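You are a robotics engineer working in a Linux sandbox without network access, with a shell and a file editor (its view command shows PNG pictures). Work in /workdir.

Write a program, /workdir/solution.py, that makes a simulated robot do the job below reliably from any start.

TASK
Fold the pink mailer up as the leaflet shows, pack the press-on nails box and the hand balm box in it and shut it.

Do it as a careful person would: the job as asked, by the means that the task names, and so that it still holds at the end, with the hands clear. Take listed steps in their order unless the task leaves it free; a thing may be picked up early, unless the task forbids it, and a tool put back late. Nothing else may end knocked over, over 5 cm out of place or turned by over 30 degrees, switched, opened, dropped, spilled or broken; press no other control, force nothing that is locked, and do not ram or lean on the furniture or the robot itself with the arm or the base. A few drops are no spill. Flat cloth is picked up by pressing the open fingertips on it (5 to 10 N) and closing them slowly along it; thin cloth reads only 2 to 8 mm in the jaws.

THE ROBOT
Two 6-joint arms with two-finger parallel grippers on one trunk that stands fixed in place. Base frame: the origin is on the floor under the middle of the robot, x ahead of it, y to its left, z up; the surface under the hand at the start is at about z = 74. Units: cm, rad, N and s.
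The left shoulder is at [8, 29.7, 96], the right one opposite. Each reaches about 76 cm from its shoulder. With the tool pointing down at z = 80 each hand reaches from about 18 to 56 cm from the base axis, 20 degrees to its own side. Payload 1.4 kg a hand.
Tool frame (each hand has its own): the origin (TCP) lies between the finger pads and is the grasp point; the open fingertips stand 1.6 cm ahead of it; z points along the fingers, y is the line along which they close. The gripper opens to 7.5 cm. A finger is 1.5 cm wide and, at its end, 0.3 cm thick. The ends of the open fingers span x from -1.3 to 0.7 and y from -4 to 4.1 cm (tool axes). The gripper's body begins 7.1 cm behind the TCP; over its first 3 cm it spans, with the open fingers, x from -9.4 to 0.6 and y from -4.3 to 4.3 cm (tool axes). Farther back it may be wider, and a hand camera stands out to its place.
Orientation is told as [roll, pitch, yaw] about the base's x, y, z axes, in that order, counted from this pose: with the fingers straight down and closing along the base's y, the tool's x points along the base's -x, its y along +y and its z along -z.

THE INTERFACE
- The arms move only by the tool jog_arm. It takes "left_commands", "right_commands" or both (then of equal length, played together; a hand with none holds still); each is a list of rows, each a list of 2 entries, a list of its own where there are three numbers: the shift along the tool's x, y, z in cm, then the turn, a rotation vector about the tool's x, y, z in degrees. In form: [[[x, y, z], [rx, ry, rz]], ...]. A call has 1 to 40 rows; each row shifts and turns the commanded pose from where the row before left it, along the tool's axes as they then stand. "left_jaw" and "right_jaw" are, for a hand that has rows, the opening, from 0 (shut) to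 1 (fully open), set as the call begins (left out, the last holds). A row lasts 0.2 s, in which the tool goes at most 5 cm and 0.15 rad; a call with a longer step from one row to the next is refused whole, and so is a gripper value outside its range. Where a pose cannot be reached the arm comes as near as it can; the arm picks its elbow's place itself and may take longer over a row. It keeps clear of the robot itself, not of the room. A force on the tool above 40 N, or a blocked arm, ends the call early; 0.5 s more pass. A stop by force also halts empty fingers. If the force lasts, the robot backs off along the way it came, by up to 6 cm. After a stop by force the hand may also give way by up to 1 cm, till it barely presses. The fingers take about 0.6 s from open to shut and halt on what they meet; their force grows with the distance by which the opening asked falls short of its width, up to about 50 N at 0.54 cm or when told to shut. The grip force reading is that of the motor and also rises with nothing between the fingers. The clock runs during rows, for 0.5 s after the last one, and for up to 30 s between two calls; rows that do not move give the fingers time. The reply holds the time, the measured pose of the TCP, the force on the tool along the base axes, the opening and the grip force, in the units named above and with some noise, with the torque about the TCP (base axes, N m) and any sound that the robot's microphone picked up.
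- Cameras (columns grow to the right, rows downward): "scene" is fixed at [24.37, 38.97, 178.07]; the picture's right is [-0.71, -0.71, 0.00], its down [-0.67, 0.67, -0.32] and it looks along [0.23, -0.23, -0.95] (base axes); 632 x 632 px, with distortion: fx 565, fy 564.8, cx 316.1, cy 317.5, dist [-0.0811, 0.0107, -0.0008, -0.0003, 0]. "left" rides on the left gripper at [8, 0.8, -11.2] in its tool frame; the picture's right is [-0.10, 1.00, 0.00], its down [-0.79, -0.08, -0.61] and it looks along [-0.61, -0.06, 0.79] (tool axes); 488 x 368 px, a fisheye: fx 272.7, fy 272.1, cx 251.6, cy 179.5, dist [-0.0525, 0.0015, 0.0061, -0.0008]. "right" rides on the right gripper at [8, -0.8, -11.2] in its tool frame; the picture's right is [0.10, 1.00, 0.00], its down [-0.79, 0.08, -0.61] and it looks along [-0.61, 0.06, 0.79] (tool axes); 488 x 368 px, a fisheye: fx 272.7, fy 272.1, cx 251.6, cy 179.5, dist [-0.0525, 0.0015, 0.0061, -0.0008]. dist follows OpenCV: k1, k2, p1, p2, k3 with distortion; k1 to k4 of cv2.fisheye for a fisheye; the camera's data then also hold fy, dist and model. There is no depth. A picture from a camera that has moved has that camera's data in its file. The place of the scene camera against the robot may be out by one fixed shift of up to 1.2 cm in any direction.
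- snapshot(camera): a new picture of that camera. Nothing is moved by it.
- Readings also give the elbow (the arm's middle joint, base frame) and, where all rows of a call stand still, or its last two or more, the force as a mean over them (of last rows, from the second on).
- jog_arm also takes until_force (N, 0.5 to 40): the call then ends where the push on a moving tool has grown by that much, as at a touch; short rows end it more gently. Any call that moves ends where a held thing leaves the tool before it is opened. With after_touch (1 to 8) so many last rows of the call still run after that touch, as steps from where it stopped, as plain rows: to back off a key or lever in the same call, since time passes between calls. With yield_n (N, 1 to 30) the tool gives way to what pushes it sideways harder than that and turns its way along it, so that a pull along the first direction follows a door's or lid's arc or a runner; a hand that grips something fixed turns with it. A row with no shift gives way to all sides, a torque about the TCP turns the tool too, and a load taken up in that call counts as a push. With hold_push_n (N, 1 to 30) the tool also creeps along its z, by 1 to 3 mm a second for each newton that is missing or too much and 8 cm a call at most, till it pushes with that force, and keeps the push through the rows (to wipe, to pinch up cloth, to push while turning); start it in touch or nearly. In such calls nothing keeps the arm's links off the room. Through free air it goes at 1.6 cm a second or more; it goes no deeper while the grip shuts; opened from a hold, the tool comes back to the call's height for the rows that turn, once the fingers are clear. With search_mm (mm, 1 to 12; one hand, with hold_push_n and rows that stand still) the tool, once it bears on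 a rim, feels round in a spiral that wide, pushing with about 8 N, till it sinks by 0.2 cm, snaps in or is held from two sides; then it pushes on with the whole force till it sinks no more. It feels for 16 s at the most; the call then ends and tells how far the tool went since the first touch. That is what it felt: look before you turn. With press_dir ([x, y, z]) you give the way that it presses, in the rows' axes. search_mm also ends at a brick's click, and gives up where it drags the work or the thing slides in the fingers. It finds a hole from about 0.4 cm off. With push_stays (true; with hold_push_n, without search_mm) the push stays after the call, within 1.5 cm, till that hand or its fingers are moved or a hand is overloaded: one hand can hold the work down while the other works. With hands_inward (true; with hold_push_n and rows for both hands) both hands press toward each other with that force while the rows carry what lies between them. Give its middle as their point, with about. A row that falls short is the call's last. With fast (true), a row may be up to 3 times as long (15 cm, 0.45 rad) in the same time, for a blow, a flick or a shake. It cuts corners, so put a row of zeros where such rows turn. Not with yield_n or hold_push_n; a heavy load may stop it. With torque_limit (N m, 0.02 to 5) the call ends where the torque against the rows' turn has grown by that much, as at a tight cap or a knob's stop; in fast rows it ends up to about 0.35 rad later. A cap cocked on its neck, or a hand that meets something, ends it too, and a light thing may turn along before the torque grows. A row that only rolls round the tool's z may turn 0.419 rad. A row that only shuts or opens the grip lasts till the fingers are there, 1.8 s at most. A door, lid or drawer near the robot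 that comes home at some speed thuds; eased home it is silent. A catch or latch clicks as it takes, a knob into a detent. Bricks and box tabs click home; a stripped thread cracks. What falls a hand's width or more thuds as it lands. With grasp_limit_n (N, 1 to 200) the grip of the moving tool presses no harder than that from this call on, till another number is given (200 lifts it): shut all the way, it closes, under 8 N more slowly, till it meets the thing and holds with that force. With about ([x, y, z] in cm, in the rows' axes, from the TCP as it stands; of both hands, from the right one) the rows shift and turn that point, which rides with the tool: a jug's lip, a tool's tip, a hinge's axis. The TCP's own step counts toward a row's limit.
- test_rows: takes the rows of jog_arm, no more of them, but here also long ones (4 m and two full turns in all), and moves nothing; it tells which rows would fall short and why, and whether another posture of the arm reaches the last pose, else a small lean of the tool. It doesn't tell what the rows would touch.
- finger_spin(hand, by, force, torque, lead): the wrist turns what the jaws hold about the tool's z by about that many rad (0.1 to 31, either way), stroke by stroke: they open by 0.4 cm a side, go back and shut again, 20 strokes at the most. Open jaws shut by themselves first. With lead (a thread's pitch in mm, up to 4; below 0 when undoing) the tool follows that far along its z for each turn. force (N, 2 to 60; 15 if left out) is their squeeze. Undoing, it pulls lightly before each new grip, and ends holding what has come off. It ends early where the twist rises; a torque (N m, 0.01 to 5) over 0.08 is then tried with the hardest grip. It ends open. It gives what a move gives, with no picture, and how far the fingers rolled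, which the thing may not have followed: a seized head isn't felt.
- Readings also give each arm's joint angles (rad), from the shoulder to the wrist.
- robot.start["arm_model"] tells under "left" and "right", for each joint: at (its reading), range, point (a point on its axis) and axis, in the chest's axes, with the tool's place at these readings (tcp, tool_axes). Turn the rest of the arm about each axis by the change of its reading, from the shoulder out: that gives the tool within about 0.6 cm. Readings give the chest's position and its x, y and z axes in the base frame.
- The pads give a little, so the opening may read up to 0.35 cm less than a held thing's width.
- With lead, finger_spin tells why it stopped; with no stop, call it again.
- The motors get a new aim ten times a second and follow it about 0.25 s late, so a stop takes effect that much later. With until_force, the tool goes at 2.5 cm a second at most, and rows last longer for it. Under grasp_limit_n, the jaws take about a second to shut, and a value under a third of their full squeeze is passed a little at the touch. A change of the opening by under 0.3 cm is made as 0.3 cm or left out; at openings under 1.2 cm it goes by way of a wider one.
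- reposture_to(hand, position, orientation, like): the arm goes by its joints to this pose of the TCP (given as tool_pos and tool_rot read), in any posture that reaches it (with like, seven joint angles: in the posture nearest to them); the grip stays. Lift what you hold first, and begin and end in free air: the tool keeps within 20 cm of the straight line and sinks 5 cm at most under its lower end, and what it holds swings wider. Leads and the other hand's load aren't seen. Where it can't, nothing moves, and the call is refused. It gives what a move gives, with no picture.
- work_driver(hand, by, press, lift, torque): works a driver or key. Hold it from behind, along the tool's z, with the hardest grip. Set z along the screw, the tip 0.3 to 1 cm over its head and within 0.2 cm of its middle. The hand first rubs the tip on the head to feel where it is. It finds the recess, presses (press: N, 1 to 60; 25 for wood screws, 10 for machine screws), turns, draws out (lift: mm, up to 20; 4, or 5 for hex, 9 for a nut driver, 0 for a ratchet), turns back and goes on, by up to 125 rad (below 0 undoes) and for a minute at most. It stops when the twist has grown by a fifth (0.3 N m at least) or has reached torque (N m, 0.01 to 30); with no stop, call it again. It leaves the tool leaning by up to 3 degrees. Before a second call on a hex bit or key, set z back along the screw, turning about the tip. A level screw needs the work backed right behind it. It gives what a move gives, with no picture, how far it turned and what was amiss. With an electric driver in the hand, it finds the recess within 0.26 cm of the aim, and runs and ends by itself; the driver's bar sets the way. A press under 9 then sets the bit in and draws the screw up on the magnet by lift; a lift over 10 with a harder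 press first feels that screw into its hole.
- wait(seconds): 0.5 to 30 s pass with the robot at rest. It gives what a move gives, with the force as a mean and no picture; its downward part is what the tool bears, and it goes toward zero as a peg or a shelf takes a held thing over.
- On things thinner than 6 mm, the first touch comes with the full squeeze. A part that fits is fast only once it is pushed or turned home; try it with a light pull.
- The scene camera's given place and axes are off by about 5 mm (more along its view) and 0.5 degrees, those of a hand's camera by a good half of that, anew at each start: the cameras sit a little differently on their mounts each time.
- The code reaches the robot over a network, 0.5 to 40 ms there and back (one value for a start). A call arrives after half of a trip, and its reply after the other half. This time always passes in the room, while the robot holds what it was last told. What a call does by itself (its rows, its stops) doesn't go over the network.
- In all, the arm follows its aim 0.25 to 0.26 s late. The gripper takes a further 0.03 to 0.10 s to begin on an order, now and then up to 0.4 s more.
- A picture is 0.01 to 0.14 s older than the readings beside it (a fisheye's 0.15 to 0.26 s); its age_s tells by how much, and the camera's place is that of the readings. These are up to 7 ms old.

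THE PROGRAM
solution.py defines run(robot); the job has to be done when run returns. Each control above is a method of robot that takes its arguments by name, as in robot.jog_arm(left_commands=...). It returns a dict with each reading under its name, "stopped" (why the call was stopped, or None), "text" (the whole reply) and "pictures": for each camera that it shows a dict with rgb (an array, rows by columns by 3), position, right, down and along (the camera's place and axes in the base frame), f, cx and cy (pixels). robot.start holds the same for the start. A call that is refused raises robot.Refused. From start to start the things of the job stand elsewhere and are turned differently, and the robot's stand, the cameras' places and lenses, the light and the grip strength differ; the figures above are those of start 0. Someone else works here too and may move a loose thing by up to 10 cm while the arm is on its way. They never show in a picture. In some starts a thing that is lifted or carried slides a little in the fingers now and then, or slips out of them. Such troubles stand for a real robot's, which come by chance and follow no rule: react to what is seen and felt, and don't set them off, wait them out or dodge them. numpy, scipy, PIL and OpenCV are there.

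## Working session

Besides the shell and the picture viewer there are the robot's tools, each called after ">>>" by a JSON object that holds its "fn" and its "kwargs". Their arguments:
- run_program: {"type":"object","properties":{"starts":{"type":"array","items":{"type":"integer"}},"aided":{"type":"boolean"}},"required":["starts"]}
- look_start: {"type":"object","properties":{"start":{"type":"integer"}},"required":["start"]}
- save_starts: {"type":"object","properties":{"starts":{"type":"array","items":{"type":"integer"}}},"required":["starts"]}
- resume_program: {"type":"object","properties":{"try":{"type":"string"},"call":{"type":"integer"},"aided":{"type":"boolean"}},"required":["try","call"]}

Start 0 reads:
time_s: 0.0
left_tool_pos: [35.12, 24.51, 95.22]
left_tool_rot: [-0.009, -0.002, -0.002]
left_ft_force: [-0.6, 0.6, 0.0]
left_wrist_torque: [-0.05, -0.01, -0.02]
left_gripper_width: 7.5
left_finger_force: 0.0
left_joint angles: [0.159, 0.26, 0.0, 1.641, 1.239, 1.562, 0.157]
left_elbow: [14.71, 28.61, 121.5]
right_tool_pos: [29.86, -40.42, 98.11]
right_tool_rot: [-0.009, 0.006, -0.003]
right_ft_force: [0.6, 0.1, -0.1]
right_wrist_torque: [-0.01, 0.03, -0.06]
right_gripper_width: 7.5
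right_finger_force: 0.1
right_joint angles: [-0.349, 0.112, 0.0, 1.703, 1.328, 1.58, -0.346]
right_elbow: [10.69, -31.71, 122.21]
chest position: [0.01, 0.01, 96.0]
chest axes: [[1.0, 0.0, 0.0], [0.0, 1.0, 0.0], [0.0, 0.0, 1.0]]
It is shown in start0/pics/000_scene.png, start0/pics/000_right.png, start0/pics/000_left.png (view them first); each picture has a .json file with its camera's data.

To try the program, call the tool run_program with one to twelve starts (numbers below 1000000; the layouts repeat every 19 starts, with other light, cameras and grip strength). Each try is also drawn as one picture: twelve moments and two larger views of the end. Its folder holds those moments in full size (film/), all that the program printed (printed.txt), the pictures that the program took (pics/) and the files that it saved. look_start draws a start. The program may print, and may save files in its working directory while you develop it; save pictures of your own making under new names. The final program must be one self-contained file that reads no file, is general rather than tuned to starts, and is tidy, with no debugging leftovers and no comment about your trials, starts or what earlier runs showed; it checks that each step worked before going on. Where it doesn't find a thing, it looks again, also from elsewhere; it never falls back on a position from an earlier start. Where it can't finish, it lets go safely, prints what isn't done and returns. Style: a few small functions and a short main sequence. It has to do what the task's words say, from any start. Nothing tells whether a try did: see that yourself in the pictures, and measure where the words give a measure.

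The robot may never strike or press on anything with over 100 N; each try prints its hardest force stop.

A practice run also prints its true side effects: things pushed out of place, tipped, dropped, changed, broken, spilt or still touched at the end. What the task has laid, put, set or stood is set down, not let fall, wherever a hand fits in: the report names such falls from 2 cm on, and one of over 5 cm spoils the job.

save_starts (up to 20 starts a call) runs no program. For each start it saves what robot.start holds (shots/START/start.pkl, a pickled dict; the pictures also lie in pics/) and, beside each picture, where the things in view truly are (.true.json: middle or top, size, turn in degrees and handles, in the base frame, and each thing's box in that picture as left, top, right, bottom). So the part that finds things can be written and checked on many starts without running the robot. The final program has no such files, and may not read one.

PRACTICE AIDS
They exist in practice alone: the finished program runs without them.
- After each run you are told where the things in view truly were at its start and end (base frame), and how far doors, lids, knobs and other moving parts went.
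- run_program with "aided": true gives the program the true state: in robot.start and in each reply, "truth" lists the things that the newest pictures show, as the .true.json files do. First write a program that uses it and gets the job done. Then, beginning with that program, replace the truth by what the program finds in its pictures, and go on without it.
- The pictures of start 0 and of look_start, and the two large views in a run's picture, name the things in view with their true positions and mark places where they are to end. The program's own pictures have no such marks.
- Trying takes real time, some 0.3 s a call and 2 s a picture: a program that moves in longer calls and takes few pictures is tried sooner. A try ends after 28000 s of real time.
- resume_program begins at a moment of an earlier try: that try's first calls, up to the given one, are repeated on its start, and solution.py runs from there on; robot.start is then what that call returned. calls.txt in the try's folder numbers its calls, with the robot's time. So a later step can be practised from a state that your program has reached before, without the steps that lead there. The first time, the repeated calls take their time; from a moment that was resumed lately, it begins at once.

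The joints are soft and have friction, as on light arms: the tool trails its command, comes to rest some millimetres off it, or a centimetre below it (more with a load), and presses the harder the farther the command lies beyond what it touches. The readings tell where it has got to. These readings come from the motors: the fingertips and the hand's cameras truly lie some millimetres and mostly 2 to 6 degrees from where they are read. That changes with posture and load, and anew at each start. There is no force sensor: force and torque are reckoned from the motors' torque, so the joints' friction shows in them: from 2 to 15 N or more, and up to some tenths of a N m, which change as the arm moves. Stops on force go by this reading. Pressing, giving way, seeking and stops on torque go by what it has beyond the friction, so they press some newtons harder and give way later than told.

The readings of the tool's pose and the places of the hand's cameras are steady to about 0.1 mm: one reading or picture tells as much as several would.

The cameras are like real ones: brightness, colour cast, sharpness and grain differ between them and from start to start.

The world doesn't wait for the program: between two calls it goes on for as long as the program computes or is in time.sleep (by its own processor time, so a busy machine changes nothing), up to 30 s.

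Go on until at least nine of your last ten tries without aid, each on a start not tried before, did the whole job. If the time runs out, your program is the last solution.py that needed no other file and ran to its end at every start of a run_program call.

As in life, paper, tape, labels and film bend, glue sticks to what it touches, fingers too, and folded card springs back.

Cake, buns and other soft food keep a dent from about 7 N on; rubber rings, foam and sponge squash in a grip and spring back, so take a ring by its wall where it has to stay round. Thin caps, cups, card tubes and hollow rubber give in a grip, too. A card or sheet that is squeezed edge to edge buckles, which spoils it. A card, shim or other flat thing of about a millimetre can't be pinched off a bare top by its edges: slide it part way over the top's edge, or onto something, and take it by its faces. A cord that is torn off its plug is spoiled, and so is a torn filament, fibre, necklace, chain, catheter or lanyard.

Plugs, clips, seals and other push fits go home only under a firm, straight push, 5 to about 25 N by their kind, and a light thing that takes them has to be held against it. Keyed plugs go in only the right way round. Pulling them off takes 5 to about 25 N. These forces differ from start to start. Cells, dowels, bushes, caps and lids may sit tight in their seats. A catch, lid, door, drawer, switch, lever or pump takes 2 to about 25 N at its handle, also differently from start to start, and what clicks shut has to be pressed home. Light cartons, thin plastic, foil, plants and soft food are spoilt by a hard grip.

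```bash
cd /workdir; ls -laR . | head -50; cat start0/pics/*.json; nproc; python3 -c "import cv2, scipy, numpy; print(cv2.__version__, scipy.__version__, numpy.__version__)"
```

```text
.:
total 16
drwxr-xr-x  4 agent agent 4096 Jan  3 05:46 .
drwxr-xr-x 22 root  root  4096 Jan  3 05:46 ..
drwxr-xr-x  2 agent agent 4096 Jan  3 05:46 pics
drwxr-xr-x  3 agent agent 4096 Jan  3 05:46 start0

./pics:
total 8
drwxr-xr-x 2 agent agent 4096 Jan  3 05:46 .
drwxr-xr-x 4 agent agent 4096 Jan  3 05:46 ..

./start0:
total 12
drwxr-xr-x 3 agent agent 4096 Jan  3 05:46 .
drwxr-xr-x 4 agent agent 4096 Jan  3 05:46 ..
drwxr-xr-x 2 agent agent 4096 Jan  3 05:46 pics

./start0/pics:
total 1200
drwxr-xr-x 2 agent agent   4096 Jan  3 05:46 .
drwxr-xr-x 3 agent agent   4096 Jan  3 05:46 ..
-rw-r--r-- 1 agent agent    275 Jan  1  1970 000_left.json
-rw-r--r-- 1 agent agent 268002 Jan  1  1970 000_left.png
-rw-r--r-- 1 agent agent    272 Jan  1  1970 000_right.json
-rw-r--r-- 1 agent agent 296155 Jan  1  1970 000_right.png
-rw-r--r-- 1 agent agent    273 Jan  1  1970 000_scene.json
-rw-r--r-- 1 agent agent 637444 Jan  1  1970 000_scene.png
{"position": [27.12, 25.36, 106.29], "right": [0.0983, 0.9951, -0.0091], "down": [0.7875, -0.0722, 0.6121], "along": [0.6084, -0.0673, -0.7908], "f": 272.7, "cx": 251.6, "cy": 179.5, "fy": 272.1, "dist": [-0.0525, 0.0015, 0.0061, -0.0008], "model": "fisheye", "age_s": 0.244}{"position": [21.94, -41.16, 109.26], "right": [-0.0948, 0.9955, -0.0076], "down": [0.7913, 0.08, 0.6061], "along": [0.604, 0.0514, -0.7953], "f": 272.7, "cx": 251.6, "cy": 179.5, "fy": 272.1, "dist": [-0.0525, 0.0015, 0.0061, -0.0008], "model": "fisheye", "age_s": 0.245}{"position": [24.37, 38.97, 178.07], "right": [-0.7084, -0.7058, 0.0], "down": [-0.6676, 0.67, -0.3247], "along": [0.2292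, -0.23, -0.9458], "f": 565.0, "cx": 316.1, "cy": 317.5, "fy": 564.8, "dist": [-0.0811, 0.0107, -0.0008, -0.0003, 0], "model": "radial", "age_s": 0.046}2
4.12.0 1.16.1 2.3.5
```

View /workdir/start0/pics/000_scene.png

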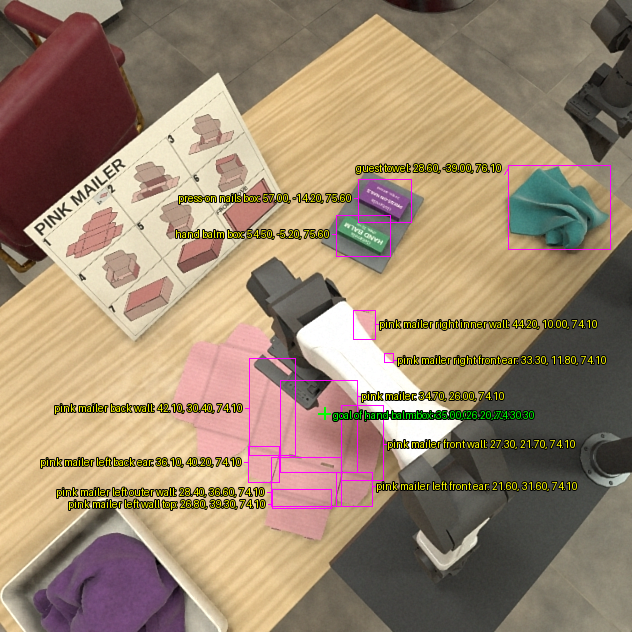

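View /workdir/start0/pics/000_right.png

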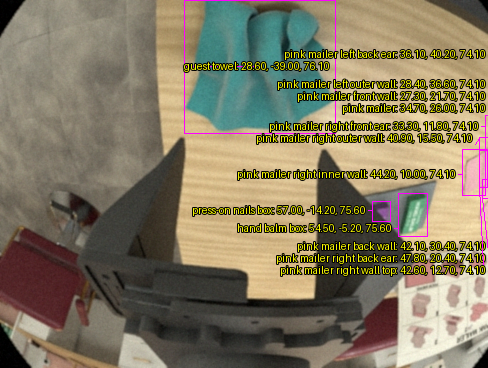

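View /workdir/start0/pics/000_left.png

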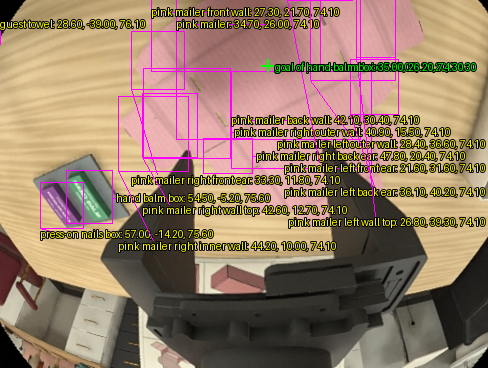

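>>> {"fn": "save_starts", "kwargs": {"starts": [0,1,2,3,4,5,6,7,8,9,10,11,12,13,14,15,16,17,18]}}

```text
shots/0: start.pkl, pics/000_scene.true.json, pics/000_right.true.json, pics/000_left.true.json
shots/1: start.pkl, pics/000_scene.true.json, pics/000_right.true.json, pics/000_left.true.json
shots/2: start.pkl, pics/000_scene.true.json, pics/000_right.true.json, pics/000_left.true.json
shots/3: start.pkl, pics/000_scene.true.json, pics/000_right.true.json, pics/000_left.true.json
shots/4: start.pkl, pics/000_scene.true.json, pics/000_right.true.json, pics/000_left.true.json
shots/5: start.pkl, pics/000_scene.true.json, pics/000_right.true.json, pics/000_left.true.json
shots/6: start.pkl, pics/000_scene.true.json, pics/000_right.true.json, pics/000_left.true.json
shots/7: start.pkl, pics/000_scene.true.json, pics/000_right.true.json, pics/000_left.true.json
shots/8: start.pkl, pics/000_scene.true.json, pics/000_right.true.json, pics/000_left.true.json
shots/9: start.pkl, pics/000_scene.true.json, pics/000_right.true.json, pics/000_left.true.json
shots/10: start.pkl, pics/000_scene.true.json, pics/000_right.true.json, pics/000_left.true.json
shots/11: start.pkl, pics/000_scene.true.json, pics/000_right.true.json, pics/000_left.true.json
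shots/12: start.pkl, pics/000_scene.true.json, pics/000_right.true.json, pics/000_left.true.json
shots/13: start.pkl, pics/000_scene.true.json, pics/000_right.true.json, pics/000_left.true.json
shots/14: start.pkl, pics/000_scene.true.json, pics/000_right.true.json, pics/000_left.true.json
shots/15: start.pkl, pics/000_scene.true.json, pics/000_right.true.json, pics/000_left.true.json
shots/16: start.pkl, pics/000_scene.true.json, pics/000_right.true.json, pics/000_left.true.json
shots/17: start.pkl, pics/000_scene.true.json, pics/000_right.true.json, pics/000_left.true.json
shots/18: start.pkl, pics/000_scene.true.json, pics/000_right.true.json, pics/000_left.true.json
```

```bash
cd /workdir; ls -R shots/0; cat shots/0/pics/000_scene.true.json; echo; python3 -c "
import pickle
d=pickle.load(open('shots/0/start.pkl','rb'))
for k,v in d.items():
    if k=='pictures':
        for c,p in v.items(): print(c,{a:(b if a!='rgb' else b.shape) for a,b in p.items()})
    else: print(k,':',v)
"
```

```text
shots/0:
pics
start.pkl

shots/0/pics:
000_left.json
000_left.png
000_left.true.json
000_right.json
000_right.png
000_right.true.json
000_scene.json
000_scene.png
000_scene.true.json
{"time_s": 0.0, "things": [{"name": "pink mailer", "centre": [34.7, 26.0, 74.1], "size": [18.6, 11.3, 0.3], "yaw": -59.0, "tilt": 0, "foot_top_z": [74.0, 74.3], "box": [280, 380, 357, 472]}, {"name": "press-on nails box", "centre": [57.0, -14.2, 75.6], "size": [9.5, 5.2, 1.7], "yaw": 16.0, "tilt": 0, "foot_top_z": [74.8, 76.5], "box": [358, 179, 411, 222]}, {"name": "pink mailer inside", "top": [35.0, 26.2, 74.3], "size": [14.2, 8.6], "yaw": -59.0}, {"name": "hand balm box", "centre": [54.5, -5.2, 75.6], "size": [10.0, 4.0, 1.7], "yaw": 16.0, "tilt": 0, "foot_top_z": [74.8, 76.5], "box": [336, 215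, 390, 256]}, {"name": "guest towel", "centre": [28.6, -39.0, 76.1], "corners": [[23.8, -32.6, 76.4], [21.4, -46.2, 75.6], [36.5, -49.0, 74.6], [39.0, -34.4, 74.8]], "top_z": 80.5, "own_corners": [[24.2, -34.2, 74.3], [30.2, -40.5, 74.6], [36.5, -49.0, 74.6], [33.8, -28.4, 74.5]], "lies_open": 0.35, "box": [508, 165, 610, 249]}, {"name": "pink mailer front wall", "centre": [27.3, 21.7, 74.1], "moves": "turns", "axis": [-0.51, 0.86, 0.0], "pivot": [29.8, 23.1, 74.1], "now": 0.0, "shut_open": [90.0, 0.0], "box": [341, 405, 383, 480]}, {"name": "pink mailer back wall", "centre": [42.1, 30.4, 74.1], "moves": "turns", "axis": [0.51, -0.86, 0.0], "pivot": [39.5, 28.9, 74.1], "now": -0.0, "shut_open": [90.0, 0.0], "box": [249, 358, 295, 455]}, {"name": "pink mailer right outer wall", "centre": [40.9, 15.5, 74.1], "moves": "turns", "axis": [-0.86, -0.51, 0.0], "pivot": [39.4, 18.0, 74.1], "now": -0.0, "shut_open": [90.0, 0.0]}, {"name": "pink mailer right front ear", "centre": [33.3, 11.8, 74.1], "handles": [[34.6, 10.4, 74.1]], "moves": "turns", "axis": [-0.86, -0.51, 0.0], "pivot": [31.8, 13.9, 74.1], "now": -0.0, "shut_open": [90.0, 0.0], "box": [384, 353, 393, 362]}, {"name": "pink mailer right back ear", "centre": [47.8, 20.4, 74.1], "handles": [[48.4, 18.5, 74.1]], "moves": "turns", "axis": [-0.86, -0.51, 0.0], "pivot": [46.7, 22.7, 74.1], "now": 0.0, "shut_open": [90.0, 0.0]}, {"name": "pink mailer left outer wall", "centre": [28.4, 36.6, 74.1], "moves": "turns", "axis": [0.86, 0.51, 0.0], "pivot": [29.9, 34.0, 74.1], "now": -0.0, "shut_open": [90.0, 0.0], "box": [271, 457, 341, 506]}, {"name": "pink mailer right wall top", "centre": [42.6, 12.7, 74.1], "moves": "turns", "axis": [-0.86, -0.51, 0.0], "pivot": [42.4, 13.0, 74.1], "now": 0.0, "shut_open": [90.0, 0.0]}, {"name":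 "pink mailer left front ear", "centre": [21.6, 31.6, 74.1], "handles": [[20.9, 33.5, 74.1]], "moves": "turns", "axis": [0.86, 0.51, 0.0], "pivot": [22.7, 29.4, 74.1], "now": -0.0, "shut_open": [90.0, 0.0], "box": [336, 472, 372, 506]}, {"name": "pink mailer left back ear", "centre": [36.1, 40.2, 74.1], "handles": [[34.7, 41.7, 74.1]], "moves": "turns", "axis": [0.86, 0.51, 0.0], "pivot": [37.5, 38.1, 74.1], "now": 0.0, "shut_open": [90.0, 0.0], "box": [248, 446, 279, 482]}, {"name": "pink mailer left wall top", "centre": [26.8, 39.3, 74.1], "moves": "turns", "axis": [0.86, 0.51, 0.0], "pivot": [27.0, 39.0, 74.1], "now": 0.0, "shut_open": [90.0, 0.0], "box": [272, 489, 331, 508]}, {"name": "pink mailer right inner wall", "centre": [44.2, 10.0, 74.1], "handles": [[45.2, 8.2, 74.1]], "moves": "turns", "axis": [-0.86, -0.51, 0.0], "pivot": [42.7, 12.4, 74.1], "now": 0.0, "shut_open": [90.0, 0.0], "box": [353, 310, 375, 339]}]}
stopped : None
text : time_s: 0.0
left_tool_pos: [35.12, 24.51, 95.22]
left_tool_rot: [-0.009, -0.002, -0.002]
left_ft_force: [-0.6, 0.6, 0.0]
left_wrist_torque: [-0.05, -0.01, -0.02]
left_gripper_width: 7.5
left_finger_force: 0.0
left_joint angles: [0.159, 0.26, 0.0, 1.641, 1.239, 1.562, 0.157]
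left_elbow: [14.71, 28.61, 121.5]
right_tool_pos: [29.86, -40.42, 98.11]
right_tool_rot: [-0.009, 0.006, -0.003]
right_ft_force: [0.6, 0.1, -0.1]
right_wrist_torque: [-0.01, 0.03, -0.06]
right_gripper_width: 7.5
right_finger_force: 0.1
right_joint angles: [-0.349, 0.112, 0.0, 1.703, 1.328, 1.58, -0.346]
right_elbow: [10.69, -31.71, 122.21]
chest position: [0.01, 0.01, 96.0]
chest axes: [[1.0, 0.0, 0.0], [0.0, 1.0, 0.0], [0.0, 0.0, 1.0]]
time_s : 0.0
left_tool_pos : [35.12, 24.51, 95.22]
left_tool_rot : [-0.009, -0.002, -0.002]
left_ft_force : [-0.6, 0.6, 0.0]
left_wrist_torque : [-0.05, -0.01, -0.02]
left_gripper_width : 7.5
left_finger_force : 0.0
left_joint angles : [0.159, 0.26, 0.0, 1.641, 1.239, 1.562, 0.157]
left_elbow : [14.71, 28.61, 121.5]
right_tool_pos : [29.86, -40.42, 98.11]
right_tool_rot : [-0.009, 0.006, -0.003]
right_ft_force : [0.6, 0.1, -0.1]
right_wrist_torque : [-0.01, 0.03, -0.06]
right_gripper_width : 7.5
right_finger_force : 0.1
right_joint angles : [-0.349, 0.112, 0.0, 1.703, 1.328, 1.58, -0.346]
right_elbow : [10.69, -31.71, 122.21]
chest position : [0.01, 0.01, 96.0]
chest axes : [[1.0, 0.0, 0.0], [0.0, 1.0, 0.0], [0.0, 0.0, 1.0]]
scene {'position': array([ 24.37,  38.97, 178.07]), 'right': array([-0.7084, -0.7058,  0.    ]), 'down': array([-0.6676,  0.67  , -0.3247]), 'along': array([ 0.2292, -0.23  , -0.9458]), 'f': 565.0, 'cx': 316.1, 'cy': 317.5, 'fy': 564.8, 'dist': array([-0.0811,  0.0107, -0.0008, -0.0003,  0.    ]), 'model': 'radial', 'age_s': 0.046, 'rgb': (632, 632, 3)}
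right {'position': array([ 21.94, -41.16, 109.26]), 'right': array([-0.0948,  0.9955, -0.0076]), 'down': array([0.7913, 0.08  , 0.6061]), 'along': array([ 0.604 ,  0.0514, -0.7953]), 'f': 272.7, 'cx': 251.6, 'cy': 179.5, 'fy': 272.1, 'dist': array([-0.0525,  0.0015,  0.0061, -0.0008]), 'model': 'fisheye', 'age_s': 0.245, 'rgb': (368, 488, 3)}
left {'position': array([ 27.12,  25.36, 106.29]), 'right': array([ 0.0983,  0.9951, -0.0091]), 'down': array([ 0.7875, -0.0722,  0.6121]), 'along': array([ 0.6084, -0.0673, -0.7908]), 'f': 272.7, 'cx': 251.6, 'cy': 179.5, 'fy': 272.1, 'dist': array([-0.0525,  0.0015,  0.0061, -0.0008]), 'model': 'fisheye', 'age_s': 0.244, 'rgb': (368, 488, 3)}
arm_model : {'left': {'at': [0.159, 0.25936, 0.0, 1.64131, 1.23849, 1.56277, 0.15673], 'range': [[-2.58309, 3.01942], [-1.53589, 2.05949], [0.0, 0.0], [0.03491, 3.05433], [-1.53589, 1.53589], [0.03491, 3.10669], [-2.05949, 2.05949]], 'point': [[6.0, 30.0, -4.09], [7.97, 29.68, 0.0], [7.97, 29.68, 0.0], [14.66, 28.61, 25.52], [39.47, 24.63, 23.26], [43.38, 24.0, 15.87], [39.49, 24.6, 12.33]], 'axis': [[0.0, 0.0, -1.0], [0.1583, 0.9874, 0.0], [0.0, 0.0, 0.0], [0.1583, 0.9874, 0.0], [0.1583, 0.9874, 0.0], [0.9874, -0.1583, 0.0024], [-0.0011, 0.0083, 1.0]], 'slides': [False, False, False, False, False, False, False], 'tcp': [35.1, 24.5, -0.78], 'tool_axes': [[-1.0, 0.0022, -0.0011], [0.0022, 1.0, -0.0083], [0.0011, -0.0083, -1.0]]}, 'right': {'at': [-0.34872, 0.1124, 0.0, 1.70344, 1.32767, 1.57987, -0.3447], 'range': [[-2.58309, 3.01942], [-1.53589, 2.05949], [0.0, 0.0], [0.03491, 3.05433], [-1.53589, 1.53589], [0.03491, 3.10669], [-2.05949, 2.05949]], 'point': [[6.0, -30.0, -4.09], [7.88, -30.68, 0.0], [7.88, -30.68, 0.0], [10.66, -31.69, 26.23], [34.37, -40.31, 26.11], [38.07, -41.66, 18.7], [34.34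, -40.34, 15.18]], 'axis': [[0.0, 0.0, 1.0], [0.3417, 0.9398, 0.0], [0.0, 0.0, 0.0], [0.3417, 0.9398, 0.0], [0.3417, 0.9398, 0.0], [-0.9398, 0.3417, 0.002], [-0.005, -0.0079, -1.0]], 'slides': [False, False, False, False, False, False, False], 'tcp': [29.87, -40.42, 2.1], 'tool_axes': [[-1.0, 0.004, 0.0049], [0.0039, 1.0, -0.0079], [-0.005, -0.0079, -1.0]]}}
```

```bash
cd /workdir; mkdir -p v; python3 -c "
import pickle,cv2,numpy as np
ims=[]
for s in range(19):
    d=pickle.load(open(f'shots/{s}/start.pkl','rb'))
    im=d['pictures']['scene']['rgb'][:,:,::-1].copy()
    print(s,im.shape,d['pictures']['scene']['position'],d['pictures']['scene']['along'],d['left_tool_pos'],d['right_tool_pos'],d['chest position'] if 'chest position' in d else '')
    cv2.putText(im,str(s),(10,30),0,1,(0,255,255),2)
    ims.append(cv2.resize(im,(632,632)))
ims.append(ims[0]*0)
for k in range(0,20,6):
    x=ims[k:k+6]
    while len(x)<6:x.append(ims[0]*0)
    cv2.imwrite(f'v/m{k//6}.png',np.vstack([np.hstack(x[:3]),np.hstack(x[3:])]))
"
```

```text
0 (632, 632, 3) [ 24.37  38.97 178.07] [ 0.2292 -0.23   -0.9458] [35.12, 24.51, 95.22] [29.86, -40.42, 98.11] [0.01, 0.01, 96.0]
1 (632, 632, 3) [ 17.74 -33.91 178.43] [ 0.2714  0.3969 -0.8768] [34.98, 18.17, 95.33] [33.05, -51.88, 95.48] [-0.01, 0.0, 96.0]
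2 (632, 632, 3) [ 20.91  20.06 215.03] [ 0.172  -0.1262 -0.977 ] [32.93, 21.63, 95.25] [29.8, -40.43, 94.95] [-0.03, -0.01, 96.0]
3 (632, 632, 3) [ 14.9  -15.02 183.03] [ 0.2297  0.0491 -0.972 ] [35.09, 17.82, 95.28] [34.67, -49.83, 95.26] [-0.0, -0.0, 96.0]
4 (632, 632, 3) [ 16.52  37.25 202.4 ] [ 0.3062 -0.2938 -0.9055] [32.26, 8.94, 95.39] [32.72, -21.95, 95.29] [0.01, -0.02, 96.01]
5 (632, 632, 3) [ 20.38 -15.82 184.25] [ 0.1959  0.2109 -0.9577] [32.11, 8.84, 95.35] [25.56, -47.45, 99.17] [-0.02, 0.0, 96.0]
6 (632, 632, 3) [  8.86 -19.58 177.37] [ 0.2662  0.3062 -0.914 ] [30.02, 14.52, 100.35] [34.57, -50.02, 95.24] [-0.01, -0.0, 95.99]
7 (632, 632, 3) [ 28.82 -10.23 173.91] [ 0.1756  0.0187 -0.9843] [32.31, 9.08, 95.3] [32.74, -21.9, 99.09] [0.01, 0.01, 95.99]
8 (632, 632, 3) [ 24.03 -38.19 176.23] [ 0.0955  0.3782 -0.9208] [25.88, 8.49, 100.71] [23.27, -50.09, 99.57] [-0.01, 0.0, 96.01]
9 (632, 632, 3) [  4.73   2.63 181.79] [ 0.3003 -0.0663 -0.9515] [35.95, 23.88, 95.26] [28.38, -43.22, 98.2] [0.02, -0.0, 95.99]
10 (632, 632, 3) [ 38.15  72.22 152.33] [-0.0658 -0.6471 -0.7595] [32.89, 21.74, 95.21] [30.02, -40.38, 100.7] [0.0, 0.0, 95.99]
11 (632, 632, 3) [  2.22 -26.58 176.88] [ 0.3651  0.2811 -0.8875] [26.26, 7.41, 99.76] [29.25, -56.19, 95.35] [0.0, 0.01, 95.99]
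12 (632, 632, 3) [ 19.51 -24.69 176.81] [ 0.2603  0.3717 -0.8911] [34.85, 18.57, 95.28] [27.44, -45.06, 97.52] [0.02, -0.0, 96.01]
13 (632, 632, 3) [ 10.01 -26.23 174.47] [ 0.2469  0.3798 -0.8915] [29.65, 15.32, 99.74] [28.66, -43.09, 101.0] [0.01, -0.01, 96.0]
14 (632, 632, 3) [ 36.48  36.89 180.46] [ 0.1371 -0.2201 -0.9658] [30.77, 24.59, 98.27] [37.42, -44.94, 95.07] [-0.0, 0.01, 96.01]
15 (632, 632, 3) [ 21.39  34.11 173.99] [ 0.1269 -0.2784 -0.9521] [28.83, 16.76, 98.66] [31.01, -12.15, 99.83] [-0.0, -0.0, 96.01]
16 (632, 632, 3) [ 25.31  49.41 163.85] [ 0.2943 -0.4598 -0.8378] [31.23, 11.49, 95.32] [33.49, -51.3, 95.36] [-0.01, -0.01, 96.01]
17 (632, 632, 3) [ 30.71  64.11 149.31] [ 0.2032 -0.6734 -0.7108] [31.96, 9.11, 95.34] [30.89, -54.41, 95.41] [-0.01, 0.0, 96.0]
18 (632, 632, 3) [  9.49  -2.92 182.4 ] [ 0.2906 -0.0628 -0.9548] [36.11, 15.87, 95.34] [27.78, -44.3, 100.26] [0.01, 0.02, 96.0]
```

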